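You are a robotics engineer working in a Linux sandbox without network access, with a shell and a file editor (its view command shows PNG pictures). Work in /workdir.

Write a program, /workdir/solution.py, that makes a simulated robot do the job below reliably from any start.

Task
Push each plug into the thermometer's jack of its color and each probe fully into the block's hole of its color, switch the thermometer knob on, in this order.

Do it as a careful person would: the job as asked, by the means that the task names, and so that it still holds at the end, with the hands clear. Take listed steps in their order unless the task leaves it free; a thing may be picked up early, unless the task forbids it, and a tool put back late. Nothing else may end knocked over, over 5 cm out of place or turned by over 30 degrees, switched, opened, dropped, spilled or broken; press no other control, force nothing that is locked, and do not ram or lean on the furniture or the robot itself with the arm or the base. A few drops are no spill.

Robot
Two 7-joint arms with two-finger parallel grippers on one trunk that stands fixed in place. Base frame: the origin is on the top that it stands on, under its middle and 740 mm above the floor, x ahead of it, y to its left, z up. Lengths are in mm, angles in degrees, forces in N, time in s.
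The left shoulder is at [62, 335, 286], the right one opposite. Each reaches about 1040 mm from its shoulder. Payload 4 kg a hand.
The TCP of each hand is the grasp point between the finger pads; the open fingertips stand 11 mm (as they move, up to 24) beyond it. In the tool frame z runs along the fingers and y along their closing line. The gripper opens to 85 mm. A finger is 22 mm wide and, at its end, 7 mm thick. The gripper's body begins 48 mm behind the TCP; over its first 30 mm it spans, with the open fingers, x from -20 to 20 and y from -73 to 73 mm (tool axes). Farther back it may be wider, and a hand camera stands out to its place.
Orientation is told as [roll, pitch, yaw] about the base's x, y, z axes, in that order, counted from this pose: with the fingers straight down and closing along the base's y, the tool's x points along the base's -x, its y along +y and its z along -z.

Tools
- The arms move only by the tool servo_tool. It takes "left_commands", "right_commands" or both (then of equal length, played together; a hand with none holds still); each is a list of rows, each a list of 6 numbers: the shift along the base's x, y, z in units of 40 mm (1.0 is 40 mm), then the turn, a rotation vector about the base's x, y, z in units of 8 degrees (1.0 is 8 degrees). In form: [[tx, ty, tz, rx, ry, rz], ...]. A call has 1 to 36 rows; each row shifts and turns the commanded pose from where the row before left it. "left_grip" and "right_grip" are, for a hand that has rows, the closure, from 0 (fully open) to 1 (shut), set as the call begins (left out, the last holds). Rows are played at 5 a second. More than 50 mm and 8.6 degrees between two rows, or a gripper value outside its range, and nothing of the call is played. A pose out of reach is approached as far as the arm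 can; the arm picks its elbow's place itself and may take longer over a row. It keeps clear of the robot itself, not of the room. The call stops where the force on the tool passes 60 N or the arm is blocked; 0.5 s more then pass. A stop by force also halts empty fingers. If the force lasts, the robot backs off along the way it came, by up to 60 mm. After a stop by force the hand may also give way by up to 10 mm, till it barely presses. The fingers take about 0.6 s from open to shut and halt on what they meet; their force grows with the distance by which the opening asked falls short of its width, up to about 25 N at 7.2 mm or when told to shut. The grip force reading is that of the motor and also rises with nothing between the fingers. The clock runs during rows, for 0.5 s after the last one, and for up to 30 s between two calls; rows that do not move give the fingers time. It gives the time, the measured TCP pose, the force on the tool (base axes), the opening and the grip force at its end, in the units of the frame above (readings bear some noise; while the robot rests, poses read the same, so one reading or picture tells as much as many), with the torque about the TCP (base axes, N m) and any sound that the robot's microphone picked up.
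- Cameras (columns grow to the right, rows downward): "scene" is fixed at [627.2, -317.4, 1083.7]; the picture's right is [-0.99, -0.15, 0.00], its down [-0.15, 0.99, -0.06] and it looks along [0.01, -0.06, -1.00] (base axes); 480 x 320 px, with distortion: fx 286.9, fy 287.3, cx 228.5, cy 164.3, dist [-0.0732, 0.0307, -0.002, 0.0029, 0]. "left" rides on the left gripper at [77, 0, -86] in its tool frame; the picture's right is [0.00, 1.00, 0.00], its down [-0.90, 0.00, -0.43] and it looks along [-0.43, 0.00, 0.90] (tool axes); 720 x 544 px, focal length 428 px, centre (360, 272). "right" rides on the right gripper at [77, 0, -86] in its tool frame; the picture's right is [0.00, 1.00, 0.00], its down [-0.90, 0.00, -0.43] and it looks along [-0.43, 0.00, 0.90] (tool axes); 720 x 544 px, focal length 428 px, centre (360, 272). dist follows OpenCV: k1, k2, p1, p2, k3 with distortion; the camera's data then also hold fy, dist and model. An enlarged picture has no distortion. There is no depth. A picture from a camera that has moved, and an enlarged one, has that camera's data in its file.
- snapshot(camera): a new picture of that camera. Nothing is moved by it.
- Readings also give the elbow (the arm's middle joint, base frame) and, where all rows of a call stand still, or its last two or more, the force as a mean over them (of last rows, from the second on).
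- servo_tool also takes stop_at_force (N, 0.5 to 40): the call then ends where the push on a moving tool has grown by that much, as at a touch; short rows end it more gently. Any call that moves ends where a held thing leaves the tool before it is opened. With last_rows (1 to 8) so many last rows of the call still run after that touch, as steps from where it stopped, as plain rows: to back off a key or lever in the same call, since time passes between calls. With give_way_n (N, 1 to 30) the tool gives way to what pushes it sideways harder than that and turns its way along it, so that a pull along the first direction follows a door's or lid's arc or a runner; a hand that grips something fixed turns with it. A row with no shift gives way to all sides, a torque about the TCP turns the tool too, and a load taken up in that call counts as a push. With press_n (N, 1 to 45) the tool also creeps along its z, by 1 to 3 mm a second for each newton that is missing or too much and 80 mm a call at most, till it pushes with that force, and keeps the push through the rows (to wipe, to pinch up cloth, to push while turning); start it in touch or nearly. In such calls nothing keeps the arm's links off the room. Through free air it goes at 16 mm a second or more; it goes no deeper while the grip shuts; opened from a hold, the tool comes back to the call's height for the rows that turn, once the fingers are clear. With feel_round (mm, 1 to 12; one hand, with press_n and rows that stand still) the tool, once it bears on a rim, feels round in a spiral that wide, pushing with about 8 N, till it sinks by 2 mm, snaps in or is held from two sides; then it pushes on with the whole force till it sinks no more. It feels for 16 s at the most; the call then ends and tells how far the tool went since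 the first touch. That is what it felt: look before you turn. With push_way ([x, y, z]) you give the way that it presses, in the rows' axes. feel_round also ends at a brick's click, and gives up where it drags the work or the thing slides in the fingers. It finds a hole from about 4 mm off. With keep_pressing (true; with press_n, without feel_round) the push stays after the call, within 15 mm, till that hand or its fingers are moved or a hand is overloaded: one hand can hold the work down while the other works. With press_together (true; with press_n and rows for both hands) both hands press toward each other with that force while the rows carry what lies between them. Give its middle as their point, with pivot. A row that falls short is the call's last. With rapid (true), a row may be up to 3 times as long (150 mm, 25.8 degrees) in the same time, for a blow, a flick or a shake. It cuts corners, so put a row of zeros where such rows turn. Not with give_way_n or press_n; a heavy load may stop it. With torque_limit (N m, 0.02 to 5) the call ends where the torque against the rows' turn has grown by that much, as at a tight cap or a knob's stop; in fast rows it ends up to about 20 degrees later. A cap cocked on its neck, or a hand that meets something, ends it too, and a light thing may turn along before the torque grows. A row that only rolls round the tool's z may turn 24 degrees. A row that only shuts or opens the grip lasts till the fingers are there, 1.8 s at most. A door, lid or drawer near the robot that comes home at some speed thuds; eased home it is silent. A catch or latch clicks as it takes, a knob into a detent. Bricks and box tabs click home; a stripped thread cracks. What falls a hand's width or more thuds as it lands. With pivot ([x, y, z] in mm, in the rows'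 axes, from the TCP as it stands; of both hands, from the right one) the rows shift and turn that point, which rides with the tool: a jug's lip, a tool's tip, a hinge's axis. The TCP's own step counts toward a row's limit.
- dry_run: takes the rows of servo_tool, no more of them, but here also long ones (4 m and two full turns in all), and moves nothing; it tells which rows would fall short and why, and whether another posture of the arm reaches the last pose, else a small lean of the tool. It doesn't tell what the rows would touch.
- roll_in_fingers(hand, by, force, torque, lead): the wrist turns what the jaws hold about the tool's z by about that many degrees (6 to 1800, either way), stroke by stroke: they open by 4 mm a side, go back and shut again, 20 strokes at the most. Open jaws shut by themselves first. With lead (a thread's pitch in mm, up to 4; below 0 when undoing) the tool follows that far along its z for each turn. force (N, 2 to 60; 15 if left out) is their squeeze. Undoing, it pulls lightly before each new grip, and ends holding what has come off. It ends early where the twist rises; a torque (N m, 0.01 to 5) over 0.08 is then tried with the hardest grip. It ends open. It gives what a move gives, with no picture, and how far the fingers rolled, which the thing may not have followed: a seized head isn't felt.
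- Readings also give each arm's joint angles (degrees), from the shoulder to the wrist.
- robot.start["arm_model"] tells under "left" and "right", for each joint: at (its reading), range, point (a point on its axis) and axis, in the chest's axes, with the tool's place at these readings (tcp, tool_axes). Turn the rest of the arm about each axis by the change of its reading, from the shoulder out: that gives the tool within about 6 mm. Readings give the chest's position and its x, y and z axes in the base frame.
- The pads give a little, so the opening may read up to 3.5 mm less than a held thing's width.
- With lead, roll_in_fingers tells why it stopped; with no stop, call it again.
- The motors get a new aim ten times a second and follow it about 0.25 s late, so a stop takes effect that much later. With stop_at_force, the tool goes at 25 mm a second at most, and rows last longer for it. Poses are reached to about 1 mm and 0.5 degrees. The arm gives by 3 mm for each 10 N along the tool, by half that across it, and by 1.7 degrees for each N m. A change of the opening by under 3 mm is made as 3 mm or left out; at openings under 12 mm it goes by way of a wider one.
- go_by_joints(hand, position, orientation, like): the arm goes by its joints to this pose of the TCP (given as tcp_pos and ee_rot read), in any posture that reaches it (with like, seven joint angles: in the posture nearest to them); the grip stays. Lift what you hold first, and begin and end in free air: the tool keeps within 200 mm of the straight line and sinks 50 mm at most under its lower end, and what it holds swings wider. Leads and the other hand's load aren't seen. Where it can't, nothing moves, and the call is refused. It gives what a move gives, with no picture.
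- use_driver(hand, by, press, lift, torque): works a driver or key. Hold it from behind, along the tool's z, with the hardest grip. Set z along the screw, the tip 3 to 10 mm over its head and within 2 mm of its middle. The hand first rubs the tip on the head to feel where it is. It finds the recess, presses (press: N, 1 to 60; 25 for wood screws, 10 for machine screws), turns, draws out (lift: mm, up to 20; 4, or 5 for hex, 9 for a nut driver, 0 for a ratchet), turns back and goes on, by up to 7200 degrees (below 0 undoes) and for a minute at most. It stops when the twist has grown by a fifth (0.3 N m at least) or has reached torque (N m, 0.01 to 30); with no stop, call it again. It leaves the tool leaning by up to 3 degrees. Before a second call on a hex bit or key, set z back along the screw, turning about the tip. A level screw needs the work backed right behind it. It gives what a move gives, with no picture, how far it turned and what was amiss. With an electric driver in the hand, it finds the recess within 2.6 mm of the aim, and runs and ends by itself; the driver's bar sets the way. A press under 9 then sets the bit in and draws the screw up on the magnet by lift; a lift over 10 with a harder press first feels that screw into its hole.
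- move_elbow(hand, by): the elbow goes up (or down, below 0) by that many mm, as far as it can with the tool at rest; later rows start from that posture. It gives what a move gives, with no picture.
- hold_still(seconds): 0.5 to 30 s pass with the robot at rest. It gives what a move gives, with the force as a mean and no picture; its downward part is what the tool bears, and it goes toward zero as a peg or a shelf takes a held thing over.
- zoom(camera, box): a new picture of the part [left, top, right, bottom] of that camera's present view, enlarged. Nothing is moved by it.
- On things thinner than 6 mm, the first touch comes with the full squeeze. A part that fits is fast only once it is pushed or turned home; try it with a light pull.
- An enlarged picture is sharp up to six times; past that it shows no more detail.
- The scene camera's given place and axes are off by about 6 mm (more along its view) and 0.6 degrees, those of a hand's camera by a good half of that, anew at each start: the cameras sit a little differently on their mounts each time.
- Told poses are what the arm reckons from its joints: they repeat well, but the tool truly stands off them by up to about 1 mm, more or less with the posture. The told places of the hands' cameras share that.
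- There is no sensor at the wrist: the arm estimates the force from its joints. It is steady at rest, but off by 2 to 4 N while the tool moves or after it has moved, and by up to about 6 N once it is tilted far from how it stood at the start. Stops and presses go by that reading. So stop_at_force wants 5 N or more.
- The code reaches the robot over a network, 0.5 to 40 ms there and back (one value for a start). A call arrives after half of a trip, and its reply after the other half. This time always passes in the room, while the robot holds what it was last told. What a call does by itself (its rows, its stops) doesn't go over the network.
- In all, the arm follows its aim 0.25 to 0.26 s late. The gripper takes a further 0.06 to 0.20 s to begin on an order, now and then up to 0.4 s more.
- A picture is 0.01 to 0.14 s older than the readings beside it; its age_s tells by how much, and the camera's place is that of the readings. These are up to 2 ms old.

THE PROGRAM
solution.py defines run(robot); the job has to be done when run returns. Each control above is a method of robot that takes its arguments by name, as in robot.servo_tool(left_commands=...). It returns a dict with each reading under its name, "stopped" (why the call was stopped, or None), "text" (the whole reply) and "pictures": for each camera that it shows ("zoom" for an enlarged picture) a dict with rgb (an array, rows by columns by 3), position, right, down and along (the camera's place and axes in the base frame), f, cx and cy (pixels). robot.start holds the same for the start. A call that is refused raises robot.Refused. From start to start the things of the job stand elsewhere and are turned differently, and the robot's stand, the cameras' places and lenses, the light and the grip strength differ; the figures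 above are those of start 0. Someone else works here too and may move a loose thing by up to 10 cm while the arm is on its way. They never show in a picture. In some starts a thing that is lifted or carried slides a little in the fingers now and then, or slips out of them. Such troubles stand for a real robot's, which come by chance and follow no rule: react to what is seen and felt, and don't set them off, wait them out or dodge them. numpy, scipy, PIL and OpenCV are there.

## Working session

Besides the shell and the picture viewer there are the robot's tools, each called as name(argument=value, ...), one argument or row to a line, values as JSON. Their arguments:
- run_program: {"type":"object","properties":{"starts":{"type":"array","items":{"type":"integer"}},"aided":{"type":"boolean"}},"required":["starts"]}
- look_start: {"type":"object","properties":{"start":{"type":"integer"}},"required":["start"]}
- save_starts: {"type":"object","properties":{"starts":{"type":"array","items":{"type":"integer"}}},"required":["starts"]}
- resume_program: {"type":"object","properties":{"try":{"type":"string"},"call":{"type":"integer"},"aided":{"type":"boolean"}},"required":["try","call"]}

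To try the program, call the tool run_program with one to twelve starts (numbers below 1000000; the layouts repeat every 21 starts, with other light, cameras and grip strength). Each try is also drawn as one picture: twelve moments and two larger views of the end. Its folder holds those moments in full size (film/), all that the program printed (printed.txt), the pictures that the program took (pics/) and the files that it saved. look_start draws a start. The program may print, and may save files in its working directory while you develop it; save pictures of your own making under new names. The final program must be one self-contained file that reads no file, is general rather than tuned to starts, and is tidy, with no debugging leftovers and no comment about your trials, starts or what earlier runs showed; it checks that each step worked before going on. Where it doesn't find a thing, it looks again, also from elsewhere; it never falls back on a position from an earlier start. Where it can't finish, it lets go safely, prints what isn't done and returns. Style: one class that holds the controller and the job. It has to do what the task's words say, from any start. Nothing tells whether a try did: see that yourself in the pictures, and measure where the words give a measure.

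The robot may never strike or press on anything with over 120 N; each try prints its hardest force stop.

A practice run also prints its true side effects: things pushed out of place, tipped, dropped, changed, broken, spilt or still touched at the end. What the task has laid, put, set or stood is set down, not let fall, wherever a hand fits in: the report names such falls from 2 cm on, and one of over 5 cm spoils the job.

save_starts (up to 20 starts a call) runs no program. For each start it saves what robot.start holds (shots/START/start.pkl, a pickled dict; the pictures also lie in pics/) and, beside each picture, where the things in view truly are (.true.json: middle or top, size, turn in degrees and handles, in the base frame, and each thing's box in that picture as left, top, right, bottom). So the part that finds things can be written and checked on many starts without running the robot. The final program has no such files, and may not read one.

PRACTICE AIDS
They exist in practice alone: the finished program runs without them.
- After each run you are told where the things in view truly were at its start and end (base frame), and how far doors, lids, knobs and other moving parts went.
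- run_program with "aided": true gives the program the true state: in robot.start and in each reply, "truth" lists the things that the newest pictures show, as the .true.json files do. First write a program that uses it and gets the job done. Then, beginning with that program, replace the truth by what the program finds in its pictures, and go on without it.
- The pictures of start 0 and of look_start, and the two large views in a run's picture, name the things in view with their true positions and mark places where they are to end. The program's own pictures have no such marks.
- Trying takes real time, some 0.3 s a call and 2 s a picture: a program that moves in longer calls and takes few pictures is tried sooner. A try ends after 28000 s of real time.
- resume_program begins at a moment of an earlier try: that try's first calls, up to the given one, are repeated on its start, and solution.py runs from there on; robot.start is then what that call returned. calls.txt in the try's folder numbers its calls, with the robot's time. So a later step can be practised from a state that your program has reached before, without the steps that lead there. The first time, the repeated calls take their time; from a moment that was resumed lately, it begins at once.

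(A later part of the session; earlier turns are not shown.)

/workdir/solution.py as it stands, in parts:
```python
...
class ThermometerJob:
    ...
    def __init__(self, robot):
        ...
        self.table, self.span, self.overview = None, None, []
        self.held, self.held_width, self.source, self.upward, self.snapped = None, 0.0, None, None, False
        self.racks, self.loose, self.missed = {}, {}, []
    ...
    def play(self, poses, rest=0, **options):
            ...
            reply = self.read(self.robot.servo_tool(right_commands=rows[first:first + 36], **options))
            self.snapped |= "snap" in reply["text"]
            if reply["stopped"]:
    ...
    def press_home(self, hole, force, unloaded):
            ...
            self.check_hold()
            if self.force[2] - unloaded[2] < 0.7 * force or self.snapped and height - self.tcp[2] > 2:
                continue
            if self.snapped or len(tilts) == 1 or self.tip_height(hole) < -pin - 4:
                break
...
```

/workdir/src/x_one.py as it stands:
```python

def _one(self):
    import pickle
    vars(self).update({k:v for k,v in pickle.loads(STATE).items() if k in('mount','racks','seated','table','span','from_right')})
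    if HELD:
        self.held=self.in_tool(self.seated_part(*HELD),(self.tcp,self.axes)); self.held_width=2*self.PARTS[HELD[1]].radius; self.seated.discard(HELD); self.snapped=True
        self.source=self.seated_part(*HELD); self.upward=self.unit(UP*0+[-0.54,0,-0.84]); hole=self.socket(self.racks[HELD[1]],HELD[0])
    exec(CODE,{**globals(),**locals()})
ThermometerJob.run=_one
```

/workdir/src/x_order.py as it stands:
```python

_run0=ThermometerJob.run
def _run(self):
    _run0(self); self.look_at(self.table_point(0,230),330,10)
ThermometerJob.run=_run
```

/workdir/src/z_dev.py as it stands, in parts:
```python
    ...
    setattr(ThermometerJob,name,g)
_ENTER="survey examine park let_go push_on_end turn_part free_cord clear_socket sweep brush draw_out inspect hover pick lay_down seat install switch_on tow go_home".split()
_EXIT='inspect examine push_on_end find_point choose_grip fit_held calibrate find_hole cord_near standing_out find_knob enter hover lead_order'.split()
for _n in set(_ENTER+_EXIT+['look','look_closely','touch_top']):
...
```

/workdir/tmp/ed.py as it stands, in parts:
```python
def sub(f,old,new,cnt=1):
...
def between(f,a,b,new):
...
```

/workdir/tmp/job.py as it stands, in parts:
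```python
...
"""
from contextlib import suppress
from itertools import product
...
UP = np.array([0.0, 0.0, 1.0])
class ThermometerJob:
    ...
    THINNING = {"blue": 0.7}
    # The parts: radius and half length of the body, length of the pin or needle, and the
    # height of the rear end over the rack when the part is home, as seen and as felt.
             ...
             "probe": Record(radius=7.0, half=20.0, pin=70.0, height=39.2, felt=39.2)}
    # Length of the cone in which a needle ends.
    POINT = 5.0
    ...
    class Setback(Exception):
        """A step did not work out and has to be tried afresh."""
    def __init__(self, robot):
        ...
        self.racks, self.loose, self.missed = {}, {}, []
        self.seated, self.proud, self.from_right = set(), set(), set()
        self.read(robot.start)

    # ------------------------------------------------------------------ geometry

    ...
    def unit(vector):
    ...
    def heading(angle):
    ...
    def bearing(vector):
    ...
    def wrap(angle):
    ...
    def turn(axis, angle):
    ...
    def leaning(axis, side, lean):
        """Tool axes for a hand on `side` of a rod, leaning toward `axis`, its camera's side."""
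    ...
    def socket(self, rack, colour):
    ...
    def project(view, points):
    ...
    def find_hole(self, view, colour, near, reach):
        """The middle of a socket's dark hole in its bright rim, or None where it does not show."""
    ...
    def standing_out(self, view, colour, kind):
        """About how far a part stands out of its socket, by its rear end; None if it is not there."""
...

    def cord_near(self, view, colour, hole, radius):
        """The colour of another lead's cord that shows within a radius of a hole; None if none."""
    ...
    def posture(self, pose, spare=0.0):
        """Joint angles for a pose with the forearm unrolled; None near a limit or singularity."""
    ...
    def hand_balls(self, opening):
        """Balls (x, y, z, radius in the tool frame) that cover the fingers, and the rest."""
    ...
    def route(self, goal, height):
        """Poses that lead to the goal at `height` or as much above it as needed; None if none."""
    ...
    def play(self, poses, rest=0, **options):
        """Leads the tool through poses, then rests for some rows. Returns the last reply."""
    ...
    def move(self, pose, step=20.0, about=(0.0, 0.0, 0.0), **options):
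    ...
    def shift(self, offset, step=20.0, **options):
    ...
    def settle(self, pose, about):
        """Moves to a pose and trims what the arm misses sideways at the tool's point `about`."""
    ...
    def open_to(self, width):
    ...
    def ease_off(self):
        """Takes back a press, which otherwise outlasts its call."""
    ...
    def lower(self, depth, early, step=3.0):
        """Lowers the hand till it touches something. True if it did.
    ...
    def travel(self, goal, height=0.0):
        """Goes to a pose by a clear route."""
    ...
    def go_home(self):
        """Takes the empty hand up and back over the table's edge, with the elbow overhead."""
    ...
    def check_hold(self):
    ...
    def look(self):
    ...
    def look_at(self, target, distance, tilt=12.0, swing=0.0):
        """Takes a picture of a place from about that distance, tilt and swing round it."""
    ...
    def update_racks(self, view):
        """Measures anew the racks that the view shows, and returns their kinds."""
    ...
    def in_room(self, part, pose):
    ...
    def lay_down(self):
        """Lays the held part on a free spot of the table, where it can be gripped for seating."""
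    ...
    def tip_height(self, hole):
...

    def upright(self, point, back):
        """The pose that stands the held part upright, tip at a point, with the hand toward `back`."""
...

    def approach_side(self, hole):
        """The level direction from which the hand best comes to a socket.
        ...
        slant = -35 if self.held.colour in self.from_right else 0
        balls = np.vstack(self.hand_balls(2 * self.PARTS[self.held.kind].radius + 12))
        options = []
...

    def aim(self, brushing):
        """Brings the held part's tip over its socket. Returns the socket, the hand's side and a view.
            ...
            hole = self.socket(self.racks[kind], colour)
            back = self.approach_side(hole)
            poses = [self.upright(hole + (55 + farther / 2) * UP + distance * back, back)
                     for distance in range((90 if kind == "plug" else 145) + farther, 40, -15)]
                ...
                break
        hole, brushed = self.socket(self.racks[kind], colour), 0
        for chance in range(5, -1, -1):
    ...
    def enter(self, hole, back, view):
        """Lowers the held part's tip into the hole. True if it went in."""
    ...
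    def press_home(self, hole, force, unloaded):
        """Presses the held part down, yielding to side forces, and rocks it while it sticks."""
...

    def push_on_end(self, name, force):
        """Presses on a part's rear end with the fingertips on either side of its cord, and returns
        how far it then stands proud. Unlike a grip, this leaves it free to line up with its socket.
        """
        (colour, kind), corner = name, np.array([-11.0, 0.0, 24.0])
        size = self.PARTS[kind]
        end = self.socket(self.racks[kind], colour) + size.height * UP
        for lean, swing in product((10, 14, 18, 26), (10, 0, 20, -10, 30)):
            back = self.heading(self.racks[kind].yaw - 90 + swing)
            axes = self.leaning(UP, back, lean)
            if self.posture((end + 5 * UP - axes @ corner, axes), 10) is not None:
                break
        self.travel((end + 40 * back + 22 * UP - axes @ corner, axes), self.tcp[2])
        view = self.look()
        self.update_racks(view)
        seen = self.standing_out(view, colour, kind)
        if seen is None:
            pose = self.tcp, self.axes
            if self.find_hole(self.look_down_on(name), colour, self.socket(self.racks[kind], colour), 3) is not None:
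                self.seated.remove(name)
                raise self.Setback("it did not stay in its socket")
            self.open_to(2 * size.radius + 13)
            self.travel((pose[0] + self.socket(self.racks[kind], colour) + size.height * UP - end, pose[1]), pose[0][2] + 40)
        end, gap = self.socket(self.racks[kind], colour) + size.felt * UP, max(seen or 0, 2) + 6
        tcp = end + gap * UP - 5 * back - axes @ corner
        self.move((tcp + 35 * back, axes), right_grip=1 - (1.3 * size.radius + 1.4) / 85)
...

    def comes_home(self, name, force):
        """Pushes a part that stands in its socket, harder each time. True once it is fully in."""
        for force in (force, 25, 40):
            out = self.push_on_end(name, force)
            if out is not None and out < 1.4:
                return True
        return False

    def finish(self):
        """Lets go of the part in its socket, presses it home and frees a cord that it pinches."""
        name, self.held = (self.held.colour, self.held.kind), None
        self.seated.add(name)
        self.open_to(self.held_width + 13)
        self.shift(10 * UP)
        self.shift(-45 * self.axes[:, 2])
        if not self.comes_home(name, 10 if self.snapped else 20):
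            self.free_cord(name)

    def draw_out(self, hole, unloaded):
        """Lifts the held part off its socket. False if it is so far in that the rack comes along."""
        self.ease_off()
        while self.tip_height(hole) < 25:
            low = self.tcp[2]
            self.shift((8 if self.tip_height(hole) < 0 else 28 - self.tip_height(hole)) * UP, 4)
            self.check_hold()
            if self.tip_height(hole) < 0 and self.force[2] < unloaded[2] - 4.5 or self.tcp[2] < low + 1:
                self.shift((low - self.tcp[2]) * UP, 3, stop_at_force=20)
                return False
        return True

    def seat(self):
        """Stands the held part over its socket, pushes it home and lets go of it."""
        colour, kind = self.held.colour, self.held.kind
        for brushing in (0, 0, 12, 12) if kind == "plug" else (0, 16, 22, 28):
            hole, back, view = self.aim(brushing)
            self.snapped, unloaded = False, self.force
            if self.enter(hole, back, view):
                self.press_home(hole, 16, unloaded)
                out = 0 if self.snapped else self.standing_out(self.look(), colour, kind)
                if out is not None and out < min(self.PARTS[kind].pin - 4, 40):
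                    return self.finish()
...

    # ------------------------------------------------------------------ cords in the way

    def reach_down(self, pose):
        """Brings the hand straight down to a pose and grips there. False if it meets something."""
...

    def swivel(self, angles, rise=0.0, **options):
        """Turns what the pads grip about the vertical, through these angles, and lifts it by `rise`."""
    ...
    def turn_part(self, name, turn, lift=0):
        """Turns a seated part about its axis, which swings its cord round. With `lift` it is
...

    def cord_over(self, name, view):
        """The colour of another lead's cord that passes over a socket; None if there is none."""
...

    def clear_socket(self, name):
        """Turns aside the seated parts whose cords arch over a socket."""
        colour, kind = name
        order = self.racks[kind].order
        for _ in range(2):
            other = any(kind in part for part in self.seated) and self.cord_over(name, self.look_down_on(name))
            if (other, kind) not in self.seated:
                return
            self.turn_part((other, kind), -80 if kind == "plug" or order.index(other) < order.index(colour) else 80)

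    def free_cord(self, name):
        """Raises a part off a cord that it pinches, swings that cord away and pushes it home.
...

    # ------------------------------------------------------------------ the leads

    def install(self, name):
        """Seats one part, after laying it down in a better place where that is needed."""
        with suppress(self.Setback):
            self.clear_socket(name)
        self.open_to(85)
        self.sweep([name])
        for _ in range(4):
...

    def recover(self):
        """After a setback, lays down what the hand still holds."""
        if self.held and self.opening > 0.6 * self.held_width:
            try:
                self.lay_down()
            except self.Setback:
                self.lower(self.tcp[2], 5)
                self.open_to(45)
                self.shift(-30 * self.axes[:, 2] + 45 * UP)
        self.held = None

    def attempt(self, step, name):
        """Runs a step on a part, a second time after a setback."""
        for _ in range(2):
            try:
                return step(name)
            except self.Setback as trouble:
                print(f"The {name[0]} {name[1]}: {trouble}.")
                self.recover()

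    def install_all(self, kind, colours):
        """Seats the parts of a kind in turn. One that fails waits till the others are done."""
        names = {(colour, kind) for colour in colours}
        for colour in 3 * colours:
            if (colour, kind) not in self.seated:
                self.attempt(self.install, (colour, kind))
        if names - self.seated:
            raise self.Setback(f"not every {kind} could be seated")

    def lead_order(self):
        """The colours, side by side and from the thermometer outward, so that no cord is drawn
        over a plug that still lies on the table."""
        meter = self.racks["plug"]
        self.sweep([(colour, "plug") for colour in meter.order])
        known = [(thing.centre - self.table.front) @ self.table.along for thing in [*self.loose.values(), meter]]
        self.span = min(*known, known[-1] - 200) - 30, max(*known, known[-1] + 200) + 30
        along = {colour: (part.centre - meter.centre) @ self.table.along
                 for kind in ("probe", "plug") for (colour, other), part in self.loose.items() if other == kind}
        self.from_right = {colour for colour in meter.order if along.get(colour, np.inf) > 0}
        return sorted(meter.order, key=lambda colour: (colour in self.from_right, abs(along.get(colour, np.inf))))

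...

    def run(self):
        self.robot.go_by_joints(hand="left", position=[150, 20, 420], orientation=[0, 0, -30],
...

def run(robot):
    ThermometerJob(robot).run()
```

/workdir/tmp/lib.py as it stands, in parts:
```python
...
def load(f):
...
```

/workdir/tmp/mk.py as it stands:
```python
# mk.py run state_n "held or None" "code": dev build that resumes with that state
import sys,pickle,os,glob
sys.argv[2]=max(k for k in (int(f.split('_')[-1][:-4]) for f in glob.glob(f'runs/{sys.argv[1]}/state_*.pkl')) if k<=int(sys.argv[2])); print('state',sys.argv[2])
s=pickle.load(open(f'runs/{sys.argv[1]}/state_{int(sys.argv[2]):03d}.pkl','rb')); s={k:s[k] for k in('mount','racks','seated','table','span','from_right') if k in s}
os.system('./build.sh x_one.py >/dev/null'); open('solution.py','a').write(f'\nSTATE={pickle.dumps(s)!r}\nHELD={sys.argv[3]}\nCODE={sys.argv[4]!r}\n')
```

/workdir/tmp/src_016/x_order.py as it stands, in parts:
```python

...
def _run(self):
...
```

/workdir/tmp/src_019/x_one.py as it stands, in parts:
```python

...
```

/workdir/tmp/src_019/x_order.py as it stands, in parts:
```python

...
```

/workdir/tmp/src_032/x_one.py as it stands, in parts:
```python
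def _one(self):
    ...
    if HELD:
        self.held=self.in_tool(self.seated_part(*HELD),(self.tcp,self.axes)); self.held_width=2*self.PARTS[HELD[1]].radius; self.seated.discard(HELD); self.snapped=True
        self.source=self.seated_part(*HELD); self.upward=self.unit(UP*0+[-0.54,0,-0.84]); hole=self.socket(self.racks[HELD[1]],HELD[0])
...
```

View /workdir/tmp/a.png

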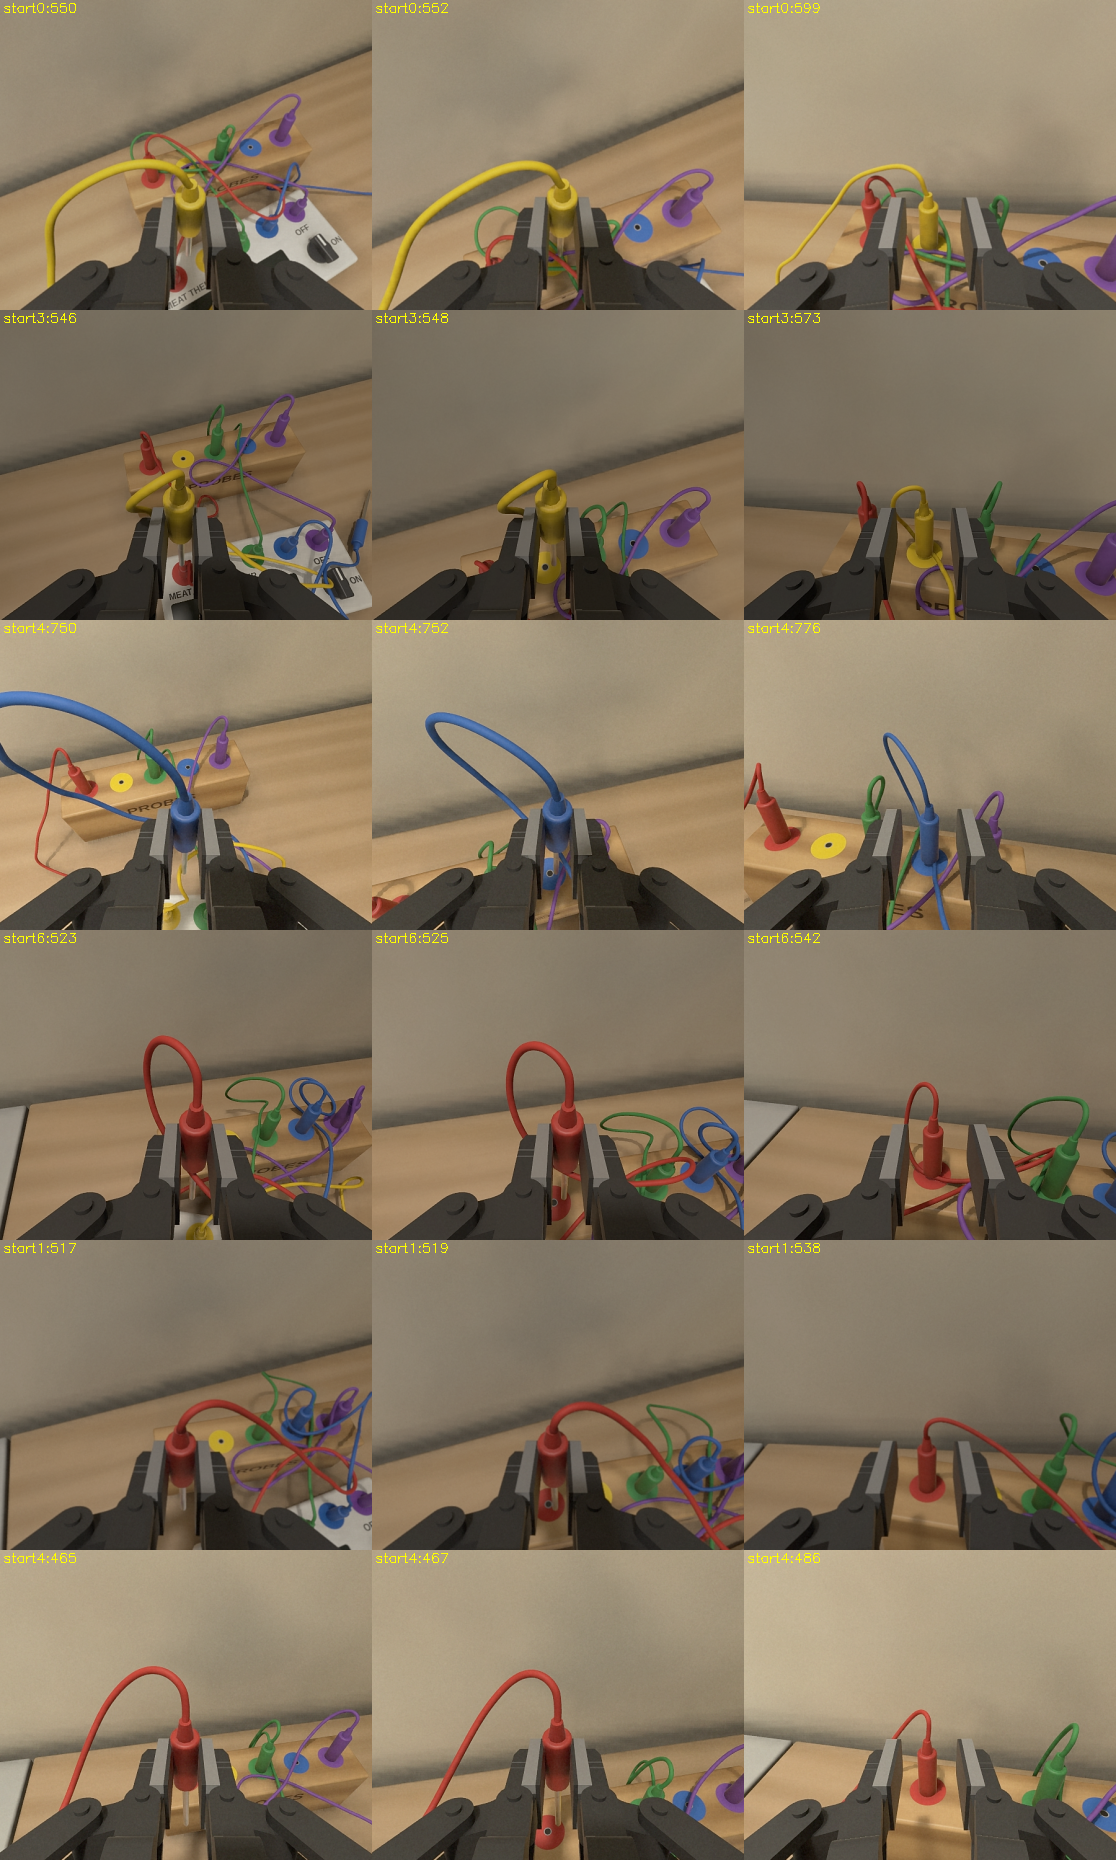

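```bash
cd /workdir && grep -B16 -A3 "heard: pop" runs/023_start7/log.txt | cut -c1-170 | head -60; grep -n -A22 "def draw_out" runs/023_start7/solution.py | head -50
```

```text
    #562 t=955 servo command=6 press_n=4 push_wa=[0, 0, -1] [690.5 274.9 137.3] q [-65 101 -82 102  38   9  66] F [-2.7 -1.7 10.4] w 10.3 
    #563 t=956 servo command=1 [690.7 274.1 138.8] q [-65 100 -82 102  38   9  65] F [-1.5 -1.1  1.4] w 10.3 
    #564 t=957 servo command=3 grip=0.68 [690.6 274.  138.9] q [-65 100 -81 102  38   8  65] F [-1.5 -1.5  1. ] w 27.4 
    #565 t=958 servo command=3 [691.8 230.  156.7] q [-71  99 -83 105  37  13  65] F [-1.6 -3.2  1.6] w 27.4 
    #566 snapshot right
    #567 t=960 servo command=4 [693.5 172.  157.7] q [-78  92 -82 108  35  18  63] F [-0.8 -2.8  1.2] w 27.4 
    #568 snapshot right
< standing_out 3.00
    #569 t=962 servo command=4 [691.7 232.9 151.9] q [-62  70 -71 103  31  16  48] F [-0.1 -1.9  0.9] w 27.4 
    #570 t=963 servo command=4 [689.4 270.5 116.9] q [-55  72 -66 101  32  10  48] F [-1.3 -2.1  2.5] w 27.4 
    #571 t=965 servo command=4 grip=1.0 [689.9 270.3 117.2] q [-55  72 -66 101  32  10  48] F [-0.3 -1.7  3. ] w 13.7 
> draw_out ([690.  291.5  80. ],[-0.7 -1.8  1. ])
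    #572 t=966 servo command=6 press_n=4 push_wa=[0, 0, -1] [690.  270.4 117.2] q [-55  72 -66 101  32  10  48] F [-0.1 -1.8  3.8] w 13.7 
    #573 t=968 servo command=3 give_wa=4 [689.9 270.5 124.9] q [-55  71 -66 101  31  11  47] F [-1.5 -1.6 -2.9] w 13.7 
    #574 t=969 servo command=3 give_wa=4 [689.9 270.7 136.3] q [-56  70 -67 101  30  12  46] F [-2.3 -2.1 -3.9] w 13.7 
    #575 t=970 servo command=3 give_wa=4 [689.9 271.2 148.9] q [-56  69 -68 101  30  13  46] F [-2.1 -2.1  1.6] w 13.3 
    #576 t=971 servo command=3 give_wa=4 [690.1 270.7 157.5] q [-56  68 -69 100  30  14  46] F [-1.3 -1.5  1.8] w 13.3  heard: pop
    #577 t=972 servo command=3 give_wa=4 [689.7 271.  167. ] q [-56  67 -70 100  29  14  46] F [-1.8 -1.8  2. ] w 13.3 
    #578 t=973 servo command=3 give_wa=4 [689.7 270.5 175.9] q [-57  67 -70 100  29  15  45] F [-1.8 -2.3  1.6] w 13.7 
    #579 t=974 servo command=3 give_wa=4 [689.8 270.9 186.2] q [-57  66 -71 100  28  16  45] F [-0.8 -2.6  0.6] w 13.7 
1304:    def draw_out(self, hole, unloaded):
1305-        """Lifts the held part out of its socket, and rocks it free where the rack comes along."""
1306-        self.ease_off()
1307-        ahead = self.unit(self.axes[:, 2] * (1, 1, 0))
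1308-        for tilt in (2 * ahead, -4 * ahead, 2 * ahead + 2 * np.cross(UP, ahead), -4 * np.cross(UP, ahead), None):
1309-            while self.tip_height(hole) < 25:
1310-                low = self.tcp[2]
1311-                self.shift((10 if self.tip_height(hole) < 0 else 28 - self.tip_height(hole)) * UP, 4, give_way_n=4)
1312-                self.check_hold()
1313-                if self.force[2] < unloaded[2] - 5.5 or self.tcp[2] < low + 1:
1314-                    break
1315-            else:
1316-                return
1317-            self.shift((low - self.tcp[2]) * UP, 3, stop_at_force=20)
1318-            if tilt is not None:
1319-                spin = Rotation.from_rotvec(tilt, degrees=True).as_matrix()
1320-                self.move((hole + spin @ (self.tcp - hole), spin @ self.axes))
1321-        self.held = None
1322-        self.open_to(self.held_width + 13)
1323-        self.shift(-45 * self.axes[:, 2] + 10 * UP)
1324-        raise self.Setback("it sticks in its socket")
1325-
1326-    def seat(self):
```

```bash
cd /workdir && export PYTHONPATH=$PYTHONPATH:tmp; cat tmp/rp.py; python3 - <<'E'
from rp import *
for n in (28,38,48,76,110,113,125):
    s=pickle.load(open(f'runs/034_start6/state_{n:03d}.pkl','rb'))
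    t=s['truth']; r=s['racks']['probe']
    b=[v for k,v in t.items() if 'block' in k]
    print(n,np.round([r.centre@U,r.centre@V,r.yaw+45],1),[ (np.round(np.array(x.get('centre',x.get('top')))@np.c_[U,V],1),x['yaw']) for x in b], {k:(np.round(np.array(v['centre'])@np.c_[U,V,UP],1).tolist()) for k,v in t.items() if k=='red probe'})
E
python3 tmp/pv.py 034_start6 0.9 3 28 48 76 crop=160,130,560,480
```

```text
import sys,pickle,json,glob,re; sys.path.insert(0,'/workdir/tmp')
from job import *
from pv import pic
np.set_printoptions(precision=1,suppress=True,linewidth=200)
U=np.array([1,-1,0])/2**.5;V=np.array([1,1,0])/2**.5
def uv(p): p=np.asarray(p,float); return np.array([p@U,p@V,p[2]])
def xy(u,v,z): return U*u+V*v+UP*z
class _R: start=pickle.load(open('/workdir/shots/0/start.pkl','rb'))
def at(run,n,j=None):
    j=j or ThermometerJob(_R)
    s=pickle.load(open(f'runs/{run}/state_{int(n):03d}.pkl','rb')); vars(j).update(s)
    f=pic(run,n); d=json.load(open(f[:-4]+'.json')); d={k:(np.array(v,float) if isinstance(v,list) else v) for k,v in d.items()}
    d['rgb']=cv2.imread(f)[:,:,::-1].copy(); v=j.view_of(d); v.raw=d['rgb']
    return j,v
def fmt(x): return '<%s %s %s hd=%.0f sl=%.1f m=%.2f>'%(x.colour,x.kind,uv(x.centre),ThermometerJob.wrap(ThermometerJob.bearing(x.axis)+45),np.degrees(np.arcsin(np.clip(x.axis[2],-1,1))),getattr(x,'misfit',0))
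def tru(j,colour,kind):
    t=j.truth.get(colour+' '+kind); return t and 'truth %s hd=%.0f tilt=%s'%(uv(t['centre']),t['yaw']+135,t.get('tilt'))
def mid(p): return uv(p.centre-p.axis*(2 if p.kind=='plug' else 30))
BGR=dict(red=(0,0,255),yellow=(0,255,255),green=(0,255,0),blue=(255,120,0),purple=(255,0,200))
def show(j,v,parts=(),box=None,scale=1,mask=False):
    im=(255*(v.raw[:,:,::-1]/255.)**0.8).astype(np.uint8)
    if mask: im=np.clip(sum(v.masks[k][...,None]*np.array(BGR[k]) for k in BGR)+(1-v.open[...,None])*60,0,255).astype(np.uint8)
    x0,y0,x1,y1=box or (0,0,720,544)
    im=cv2.resize(im[y0:y1,x0:x1],None,fx=scale,fy=scale,interpolation=cv2.INTER_CUBIC)
    rays=(v.rays[y0:y1,x0:x1]@v.axes.T).reshape(-1,3)
    for p in parts:
        for pin in(False,True):
            d=cv2.resize(j.outside(v.origin,rays,p,pin).reshape(y1-y0,x1-x0),im.shape[1::-1])
            cv2.drawContours(im,cv2.findContours((d<0).astype(np.uint8),cv2.RETR_LIST,cv2.CHAIN_APPROX_NONE)[0],-1,(255,255,0) if pin else (255,255,255),1)
    return im
def out(ims,cols=None):
    cols=cols or len(ims); ims=list(ims)
    while len(ims)%cols: ims.append(ims[0]*0)
    cv2.imwrite('tmp/a.png',np.vstack([np.hstack(ims[i:i+cols]) for i in range(0,len(ims),cols)]))
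def picks(run):
    L=open(f'runs/{run}/log.txt').read().split('\n')
    for i,l in enumerate(L):
        m=re.match(r'> pick \(<(\w+) (\w+).*<view (\d+)>,<grip (\S+) (\S+) (\S+)',l)
        if m:
            n=[re.match(r' +#(\d+) snap',k) for k in L[i+1:i+8]]; n=[k for k in n if k]
            if n: yield m[1],m[2],int(m[3]),int(n[0][1]),tuple(map(int,m.groups()[3:]))
28 [689.6 276.3  -0.8] [] {'red probe': [605.3, 277.2, 73.0]}
38 [689.6 276.3  -0.8] [] {'red probe': [606.0, 262.3, 74.0]}
48 [689.6 276.3  -0.8] [] {'red probe': [604.6, 275.1, 73.0]}
76 [689.6 276.3  -0.8] [] {'red probe': [605.3, 260.2, 73.0]}
110 [689.6 276.3  -0.8] [] {'red probe': [603.9, 257.4, 73.0]}
113 [689.6 276.3  -0.8] [] {'red probe': [603.9, 257.4, 73.0]}
125 [686.  265.8   4.3] [] {'red probe': [603.9, 257.4, 73.0]}
```

View /workdir/tmp/a.png

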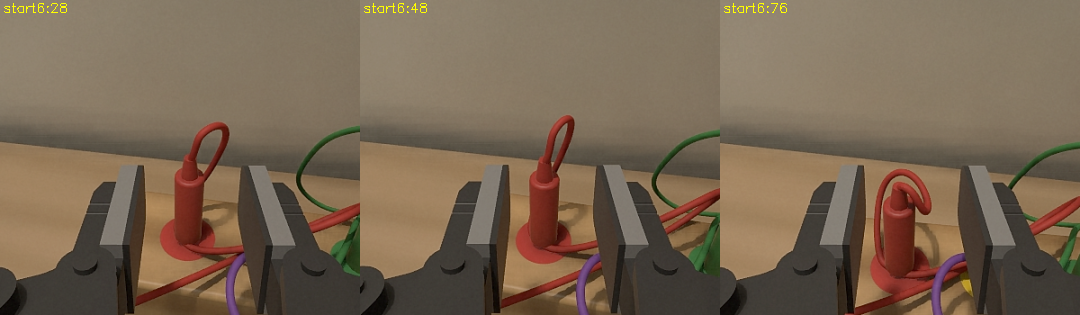

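```bash
cd /workdir && cat tmp/ed.py && cp -r src tmp/src_034 && cat > tmp/e37.py <<'E'
from ed import *
between(J,'    def approach_side(','        balls = np.vstack(self.hand_balls(2 *','''    def approach_side(self, hole, slant):
        """The level direction, as near to `slant` from the front as may be, from which the hand
        comes to a socket."""
''')
between(J,'    def aim(','        hole, brushed =','''    def approach(self, slant):
        """Brings the held part upright before its socket, and measures the rack from there."""
        colour, kind = self.held.colour, self.held.kind
        for farther in (0, 50):
            hole = self.socket(self.racks[kind], colour)
            back = self.approach_side(hole, slant)
            poses = [self.upright(hole + (55 + farther / 2) * UP + distance * back, back)
                     for distance in range((90 if kind == "plug" else 145) + farther, 40, -15)]
            self.travel(next((pose for pose in poses if self.posture(pose, 10) is not None), poses[-1]),
                        self.CARRY_HEIGHT[kind])
            view = self.look()
            if kind in self.update_racks(view):
                break
        return view

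    def aim(self, brushing):
        """Brings the held part's tip over its socket. Returns the socket, the hand's side and a view.

        A cord falls away from the hand. One that is not held aside in the gap between the racks
        would fall across its own hole, unless the hand comes at a slant that turns its arch
        outward. Other cords are brushed off if `brushing`, a radius, says so or one shows there.
        """
        name = colour, kind = self.held.colour, self.held.kind
        slant = -35 if kind == "plug" and colour in self.from_right else 0
        first = self.approach(slant)
        if kind == "probe" and (colour in self.from_right or self.pulls[name]):
            slant = -40 * self.arch_side(first)
            first = self.approach(slant)
''')
sub(J,'''            back = self.approach_side(hole)
            offset =''','''            back = self.approach_side(hole, slant)
            offset =''')
between(J,'    def push_on_end(','        tcp = end + gap * UP - 5','''    def push_on_end(self, name, force):
        """Presses on a part's rear end with the fingertips on either side of its cord, and returns
        how far it then stands proud. Unlike a grip, this leaves it free to line up with its socket.
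        """
        (colour, kind), corner = name, np.array([-11.0, 0.0, 24.0])
        size = self.PARTS[kind]
        for again in (False, True):
            end = self.socket(self.racks[kind], colour) + size.felt * UP
            for lean, swing in product((10, 14, 18, 26), (10, 0, 20, -10, 30)):
                back = self.heading(self.racks[kind].yaw - 90 + swing)
                axes = self.leaning(UP, back, lean)
                if self.posture((end + 5 * UP - axes @ corner, axes), 10) is not None:
                    break
            self.open_to(2 * size.radius + 13)
            self.travel((end + 40 * back + 22 * UP - axes @ corner, axes), self.tcp[2])
            view = self.look()
            measured, seen = kind in self.update_racks(view), self.standing_out(view, colour, kind)
            if again or measured and seen is not None:
                break
            if self.find_hole(self.look_down_on(name), colour, self.socket(self.racks[kind], colour), 3) is not None:
                self.seated.remove(name)
                raise self.Setback("it did not stay in its socket")
        end, gap = self.socket(self.racks[kind], colour) + size.felt * UP, max(seen or 0, 2) + 6
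''')
between(J,'    def comes_home(','    # ------------------------------------------------------------------ cords in the way','''    def comes_home(self, name, force):
        """Pushes a part that stands in its socket, harder the second time. True once it is fully in."""
        for force in (force, 30):
            out = self.push_on_end(name, force)
            if out is not None and out < 1.4:
                self.proud.discard(name)
                return True
        self.proud.add(name)
        return False

    def leave(self):
        """Lets go of the part in its socket and pushes on its end. True if it is then fully in."""
        name, self.held = (self.held.colour, self.held.kind), None
        self.seated.add(name)
        self.open_to(self.held_width + 13)
        self.shift(10 * UP)
        self.shift(-45 * self.axes[:, 2])
        return self.comes_home(name, 10 if self.snapped else 20)

    def grip_again(self, held):
        """Grips a part that stands proud in its socket as it was `held`. False if that fails."""
        name, size = (held.colour, held.kind), self.PARTS[held.kind]
        self.look_down_on(name)
        hole = self.socket(self.racks[held.kind], held.colour)
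        self.open_to(self.held_width + 13)
        for slant in (0, -20, 20):
            tcp, axes = self.upright(hole + (2.5 - size.pin) * UP, self.heading(self.racks[held.kind].yaw - 90 + slant), held)
            away = tcp + 10 * UP - 45 * axes[:, 2], axes
            if self.posture((tcp, axes), 10) is not None and self.route(away, self.tcp[2]):
                self.travel(away, self.tcp[2])
                self.settle((tcp, axes), held.centre)
                self.play([], rest=4, right_grip=1.0)
                if abs(self.opening - self.held_width) < 1.6:
                    self.held = held
                    self.seated.remove(name)
                    return True
                self.open_to(self.held_width + 13)
                self.move(away)
        return False

    def draw_out(self):
        """Lifts the held part off its socket. False if the rack comes along.

        A socket holds harder than its rack weighs, but a part slides in it while it is twisted
        to and fro.
        """
        rack = self.racks[self.held.kind]
        hole = self.socket(rack, self.held.colour)
        self.ease_off()
        tip, axes = self.tcp + self.axes @ self.tip(self.held), self.axes
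        toward_front = np.copysign(1, self.wrap(rack.yaw + 90 - self.bearing(axes[:, 2])))
        twists = [self.turn(UP, toward_front * angle) @ axes for angle in (5, 10, 15, 20, 15, 10, 5, 0) * 4]
        for rise in np.arange(0, -self.PARTS[self.held.kind].loose - self.tip_height(hole), 2.4):
            self.play([(tip + height * UP - turned @ self.tip(self.held), turned)
                       for height, turned in zip(np.linspace(rise, rise + 2.4, 32), twists)])
            self.check_hold()
        unloaded = self.force[2]
        while self.tip_height(hole) < 25:
            low = self.tcp[2]
            self.shift((8 if self.tip_height(hole) < 0 else 28 - self.tip_height(hole)) * UP, 4)
            self.check_hold()
            if self.tip_height(hole) < 0 and self.force[2] < unloaded - 4.5 or self.tcp[2] < low + 1:
                self.press_home(hole, 16, self.force * (1, 1, 0))
                return False
        return True

    def seat(self):
        """Stands the held part over its socket, pushes it home and lets go of it.

        A part that stays proud is standing on a cord. It is drawn out and seated afresh.
        """
        name = colour, kind = self.held.colour, self.held.kind
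        for brushing in (0, 0, 12, 12) if kind == "plug" else (0, 16, 22, 28):
            hole, back, view = self.aim(brushing)
            self.snapped, unloaded, held = False, self.force, self.held
            if self.enter(hole, back, view):
                self.press_home(hole, 16, unloaded)
                out = 0 if self.snapped else self.standing_out(self.look(), colour, kind)
                if out is not None and out < min(self.PARTS[kind].pin - 4, 40):
                    if self.leave() or self.pulls[name] == 4 or not self.grip_again(held):
                        return
                    self.pulls[name] += 1
            if not self.draw_out():
                self.leave()
                return
            if self.pulls[name] == 2 and name in self.proud:
                self.proud.remove(name)
                break
        raise self.Setback("it does not go home")

''')
between(J,'    def upright(','    def approach_side','''    def upright(self, point, back, held=None):
        """The pose that stands the held part upright, tip at a point, with the hand toward `back`."""
        held = held or self.held
        side = self.unit(np.cross((0, 1, 0), held.axis))
        axes = np.stack([UP, back, np.cross(UP, back)], 1) @ np.stack([held.axis, side, np.cross(held.axis, side)])
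        return point - axes @ self.tip(held), axes

''')
between(J,'    def swivel(','    def cord_over(','''    def turn_part(self, name, turn):
        """Turns a seated part about its axis, which swings its cord round. The hand stands as
        upright as its reach allows."""
        rack = self.racks[name[1]]
        spot = self.socket(rack, name[0]) + (self.PARTS[name[1]].height - 10) * UP
        for lean, middle in product((90, 80, 70, 60), (0, -25, -50)):
            turned = [self.leaning(UP, self.heading(rack.yaw - 90 + middle + angle), lean)
                      for angle in np.linspace(-turn / 2, turn / 2, 16)]
            poses = [(spot - axes @ self.PADS, axes) for axes in turned]
            if all(self.posture((tcp + height * UP, axes), 4) is not None for tcp, axes in poses for height in (0, 60)):
                if self.reach_down(poses[0]):
                    self.play(poses)
                    self.open_to(30)
                return self.shift(-70 * self.axes[:, 2])

    def look_down_on(self, name):
        """A view of a socket from above, in which its rack could be measured."""
        colour, kind = name
        self.open_to(85)
        for distance, tilt, swing in ((240, 0, 0), (300, 10, -40), (300, 10, 40), (420, 10, 0)):
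            view = self.look_at(self.socket(self.racks[kind], colour), distance, tilt, swing)
            if kind in self.update_racks(view):
                return view
        raise self.Setback("its socket is not to be seen")

''')
between(J,'    def cord_over(','    # ------------------------------------------------------------------ the leads','''    def clear_socket(self, name):
        """Turns aside the seated parts whose cords arch over a socket."""
        colour, kind = name
        order = self.racks[kind].order
        for _ in range(2 if any(kind in part for part in self.seated) else 0):
            other = self.cord_near(self.look_down_on(name), colour, self.socket(self.racks[kind], colour), 12)
            if (other, kind) not in self.seated:
                return
            self.turn_part((other, kind), -80 if kind == "plug" or order.index(other) < order.index(colour) else 80)

''')
between(J,'    def recover(','    def lead_order(','''    def recover(self):
        """After a setback, lays down what the hand still holds."""
        if self.held and self.opening > 0.6 * self.held_width:
            try:
                self.lay_down()
            except self.troubles:
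                self.lower(self.tcp[2], 5)
                self.open_to(45)
                self.shift(-30 * self.axes[:, 2] + 45 * UP)
        self.held = None

    def attempt(self, step, name):
        """Runs a step on a named thing, a second time after a setback. True if it worked."""
        for _ in range(2):
            try:
                step(name)
                return True
            except self.troubles as trouble:
                print(f"The {' '.join(name)}: {trouble}.")
                self.recover()
        return False

    def check_row(self, kind):
        """Looks along a rack, and pushes once more on each part that does not seem to be home."""
        self.open_to(85)
        view = self.look_at(self.racks[kind].centre + 20 * UP, 230, 40)
        self.update_racks(view)
        seen = {name: self.standing_out(view, *name) for name in sorted(self.seated - self.proud) if kind in name}
        for name, out in seen.items():
            if out is None or out > 3:
                self.comes_home(name, 20)

    def install_all(self, kind, colours):
        """Seats the parts of a kind in turn. One that fails waits till the others are done."""
        names = [(colour, kind) for colour in colours]
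        for _ in range(3):
            for name in names:
                if name not in self.seated:
                    self.attempt(self.install, name)
            with suppress(*self.troubles):
                self.check_row(kind)
            if self.seated.issuperset(names):
                return
        raise self.Setback(f"not every {kind} could be seated")

''')
sub(J,'''    def attempt(self, step, name):
        """Runs a step on a named thing, a second time after a setback. True if it worked."""
        for _ in range(2):
            try:
                step(name)
                return True
            except self.troubles as trouble:
                print(f"The {' '.join(name)}: {trouble}.")
                self.recover()
        return False
''','''    def attempt(self, step, *name):
        """Runs a step, a second time after a setback. True if it worked."""
        for _ in range(2):
            try:
                step(*name)
                return True
            except self.troubles as trouble:
                print(f"Setback in {step.__name__.replace('_', ' ')}", *(" ".join(part) for part in name), "-", trouble)
                self.recover()
        return False
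''')
sub(J,'''        """Seats one part, after laying it down in a better place where that is needed."""
''','''        """Seats one part, after laying it down in a better place where that is needed."""
        if name in self.seated:
            self.comes_home(name, 20)
            return
''')
between(J,'    def run(self):','def run(robot)','''    # ------------------------------------------------------------------ the job

    def work(self):
        """Does the job's three steps, each only once the one before it is done."""
        if not self.attempt(self.survey):
            raise self.Setback("the work could not be surveyed")
        order = self.lead_order()
        self.install_all("plug", order)
        # Cords come off in the reverse order of their laying, or they end up linked. Those from the
        # left lie lowest between the racks, and have to come out before any other spans that gap.
        left, right = ([colour for colour in order if (colour in self.from_right) == side] for side in (False, True))
        for colour in reversed(right):
            self.attempt(self.park, (colour, "probe"))
        self.install_all("probe", left[::-1] + right)
        # The cords have pulled on the plugs since, so those are checked once more.
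        self.install_all("plug", order)
        self.switched_on = self.attempt(self.switch_on)

    def run(self):
        """Puts the left arm out of the way, works, withdraws and tells what is not done."""
        with suppress(self.robot.Refused):
            self.robot.go_by_joints(hand="left", position=[150, 20, 420], orientation=[0, 0, -30],
                                    like=[70, 0, 0, 100, 0, 80, 120])
        try:
            self.work()
        except self.troubles as trouble:
            print(f"Giving up: {trouble}.")
            self.recover()
        if self.racks:
            self.go_home()
        undone = [f"the {colour} {kind} is not fully in" for kind, colour in product(self.PARTS, self.COLOURS)
                  if (colour, kind) not in self.seated - self.proud]
        undone += [] if self.switched_on else ["the knob is not on"]
        print(f"Not done: {'; '.join(undone)}." if undone else "All plugs and probes are in, and the knob is on.")


''')
sub(C,'''    def cord_near(''','''    def arch_side(self, view):
        """To which side the held part's cord arches: 1 for the picture's right, -1 for its left."""
        part = self.in_room(self.held, view.tool)
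        x, y = self.project(view, part.centre + (self.PARTS[part.kind].half + 8) * part.axis).astype(int)
        mask = (view.masks[part.colour] * view.open > 0.5).astype(np.uint8)
        near = cv2.morphologyEx(mask, cv2.MORPH_OPEN, np.ones((5, 5), np.uint8))[:y + 50]
        return 1 if near[:, x + 25:].sum() > near[:, :x - 25].sum() else -1

    def cord_near(''')
sub(I,'''        self.seated, self.proud, self.from_right = set(), set(), set()
''','''        self.seated, self.proud, self.from_right = set(), set(), set()
        self.pulls, self.switched_on = Counter(), False
        self.troubles = self.Setback, robot.Refused, ValueError
''')
sub(H,'from contextlib','from collections import Counter\nfrom contextlib')
between(H,'    # The parts: radius','    # Length of the cone','''    # The parts: radius and half length of the body, length of the pin or needle, the depth down to
    # which that is loose in its socket, and the height of the rear end over the rack when the
    # part is home, as seen and as felt.
    PARTS = {"plug": Record(radius=6.0, half=14.0, pin=14.0, loose=3.0, height=28.5, felt=27.3),
             "probe": Record(radius=7.0, half=20.0, pin=70.0, loose=22.0, height=39.2, felt=39.2)}
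''')
sub(Z,'turn_part free_cord','turn_part grip_again check_row')
sub(Z,"_EXIT='inspect","_EXIT='arch_side grip_again draw_out inspect")
E
python3 tmp/e37.py && ./build.sh x_order.py && cat > tmp/t70.py <<'E'
from rp import *
class R2(_R): Refused=Exception
import rp; rp._R=R2
for run,n,c in [('032_start0',550,'yellow'),('032_start3',546,'yellow'),('032_start4',750,'blue'),('032_start6',523,'red'),('032_start1',517,'red'),('032_start4',465,'red')]:
    j,v=at(run,n); print(run,c,j.arch_side(v))
E
sed -i 's/^class _R: start=/class _R: Refused=KeyError; start=/' tmp/rp.py; PYTHONPATH=$PYTHONPATH:tmp python3 tmp/t70.py
```

```text
def sub(f,old,new,cnt=1):
    s=open(f).read(); assert s.count(old)>=1,(f,old); open(f,'w').write(s.replace(old,new) if cnt==0 else s.replace(old,new,cnt))
def between(f,a,b,new):
    s=open(f).read(); i=s.index(a); k=s.index(b,i) if b else len(s); open(f,'w').write(s[:i]+new+s[k:])
H,I,G,C,D,J,Z=['/workdir/src/'+n for n in 'a_head.py a2_init.py b_geom.py c_see.py d_move.py e_job.py z_dev.py'.split()]
1701 ../solution.pyTraceback (most recent call last):
  File "/workdir/tmp/t70.py", line 2, in <module>
    class R2(_R): Refused=Exception
             ^^
NameError: name '_R' is not defined
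```

```bash
cd /workdir && cat > tmp/e38.py <<'E'
from ed import *
sub(J,'    def draw_out(self):','    def draw_out(self, unloaded):')
sub(J,'''        unloaded = self.force[2]
        while self.tip_height(hole) < 25:''','''        while self.tip_height(hole) < 25:''')
sub(J,'''            if self.tip_height(hole) < 0 and self.force[2] < unloaded - 4.5 or self.tcp[2] < low + 1:
                self.press_home(hole, 16, self.force * (1, 1, 0))
''','''            laden = self.tip_height(hole) < 0 and self.force[2] < unloaded[2] - 4.5 and "pop" not in self.heard
            if laden or self.tcp[2] < low + 1:
                self.press_home(hole, 16, unloaded)
''')
sub(J,'if not self.draw_out():','if not self.draw_out(unloaded):')
sub(J,'self.snapped, unloaded, held = False, self.force, self.held','self.heard, unloaded, held = set(), self.force, self.held')
sub(J,'''            if self.force[2] - unloaded[2] < 0.7 * force or self.snapped and height - self.tcp[2] > 2:
                continue
            if self.snapped or''','''            snapped = "snap" in self.heard
            if self.force[2] - unloaded[2] < 0.7 * force or snapped and height - self.tcp[2] > 2:
                continue
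            if snapped or''')
sub(J,'10 if self.snapped else 20','10 if "snap" in self.heard else 20')
sub(J,'0 if self.snapped else','0 if "snap" in self.heard else')
sub(D,'self.snapped |= "snap" in reply["text"]','self.heard |= {sound for sound in ("snap", "pop") if sound in reply["text"]}')
sub(I,'self.upward, self.snapped = None, 0.0, None, None, False','self.upward, self.heard = None, 0.0, None, None, set()')
sub('/workdir/src/x_one.py','self.snapped=True','self.heard={"snap"}')
E
python3 tmp/e38.py && ./build.sh x_order.py && grep -n snapped solution.py; sed -i '/R2/d' tmp/t70.py; PYTHONPATH=$PYTHONPATH:tmp python3 tmp/t70.py
```

```text
1702 ../solution.py
1285:            snapped = "snap" in self.heard
1286:            if self.force[2] - unloaded[2] < 0.7 * force or snapped and height - self.tcp[2] > 2:
1288:            if snapped or len(tilts) == 1 or self.tip_height(hole) < -pin - 4:
032_start0 yellow -1
032_start3 yellow -1
032_start4 blue -1
032_start6 red -1
032_start1 red 1
032_start4 red -1
```

```bash
cd /workdir && python3 tmp/mk.py 032_start6 570 None "
part=Record(colour='red',kind='probe',centre=np.zeros(3),axis=self.heading(0))
g=self.grip(part,33,0,7); held=self.in_tool(part,g.pose); self.upward=g.pose[1][2]; self.held_width=14.0
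self.source=Record(colour='red',kind='probe',centre=self.table_point(0,50)+7*UP,axis=self.heading(90))
self.heard={'snap'}
print(self.comes_home(('red','probe'),20))
print(self.grip_again(held))
self.pulls['red','probe']+=1
print(self.draw_out(self.force))
self.seat()
self.check_row('probe')
self.check_row('plug')
"
```

```text
state 562
```

resume_program(
  try="032_start6",
  call=570,
  aided=true,
)

```text
start 6: the program ran to its end; ended at 1257 s after 111 calls; force stops 0; side effects: none; picture: runs/035_start6/film.png
truly, at the start (base frame, mm): red lead middle [888.0, -435.0, 2.0]; red plug middle [831.0, -548.0, 6.0], turned -36.0 degrees; red probe middle [776.0, -549.0, 7.0], turned -36.0 degrees; yellow lead middle [835.0, -404.0, 2.0]; yellow plug middle [763.0, -508.0, 6.0], turned -44.0 degrees; yellow probe middle [708.0, -503.0, 7.0], turned -44.0 degrees; green lead middle [524.0, -55.0, 2.0]; green plug middle [493.0, -177.0, 6.0], turned -24.0 degrees; green probe middle [440.0, -191.0, 7.0], turned -24.0 degrees; blue lead middle [1023.0, -480.0, 4.0]; blue plug middle [966.0, -588.0, 6.0], turned -64.0 degrees; blue probe middle [916.0, -565.0, 7.0], turned -64.0 degrees; purple lead middle [583.0, -184.0, 2.0]; purple plug middle [509.0, -289.0, 6.0], turned -51.0 degrees; purple probe middle [456.0, -278.0, 7.0], turned -51.0 degrees; thermometer knob middle [659.0, -458.0, 43.0], turned to 0.0 degrees (shut 0.0, open 90.0)
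truly, at the end (base frame, mm): red lead middle [624.0, -279.0, 107.0]; red plug middle [547.0, -251.0, 46.0], turned -36.0 degrees; red probe middle [627.0, -227.0, 70.0], turned -18.0 degrees; yellow lead middle [649.0, -393.0, 50.0]; yellow plug middle [566.0, -288.0, 46.0], turned -91.0 degrees; yellow probe middle [646.0, -576.0, 7.0], turned -152.0 degrees; green lead middle [692.0, -274.0, 88.0]; green plug middle [584.0, -326.0, 46.0], turned -67.0 degrees; green probe middle [682.0, -291.0, 70.0], turned -94.0 degrees; blue lead middle [710.0, -330.0, 99.0]; blue plug middle [603.0, -364.0, 46.0], turned -80.0 degrees; blue probe middle [709.0, -323.0, 70.0], turned -100.0 degrees; purple lead middle [657.0, -333.0, 98.0]; purple plug middle [621.0, -401.0, 46.0], turned -106.0 degrees; purple probe middle [737.0, -355.0, 70.0], turned -42.0 degrees; thermometer knob middle [572.0, -419.0, 43.0], turned to 0.0 degrees (shut 0.0, open 90.0)
truly, parts that move: thermometer knob turns from 0 (shut) to 90 (open) degrees: 0 at the start, 0 to 0 on the way, 0 at the end
False
True
True
real 541 s
```

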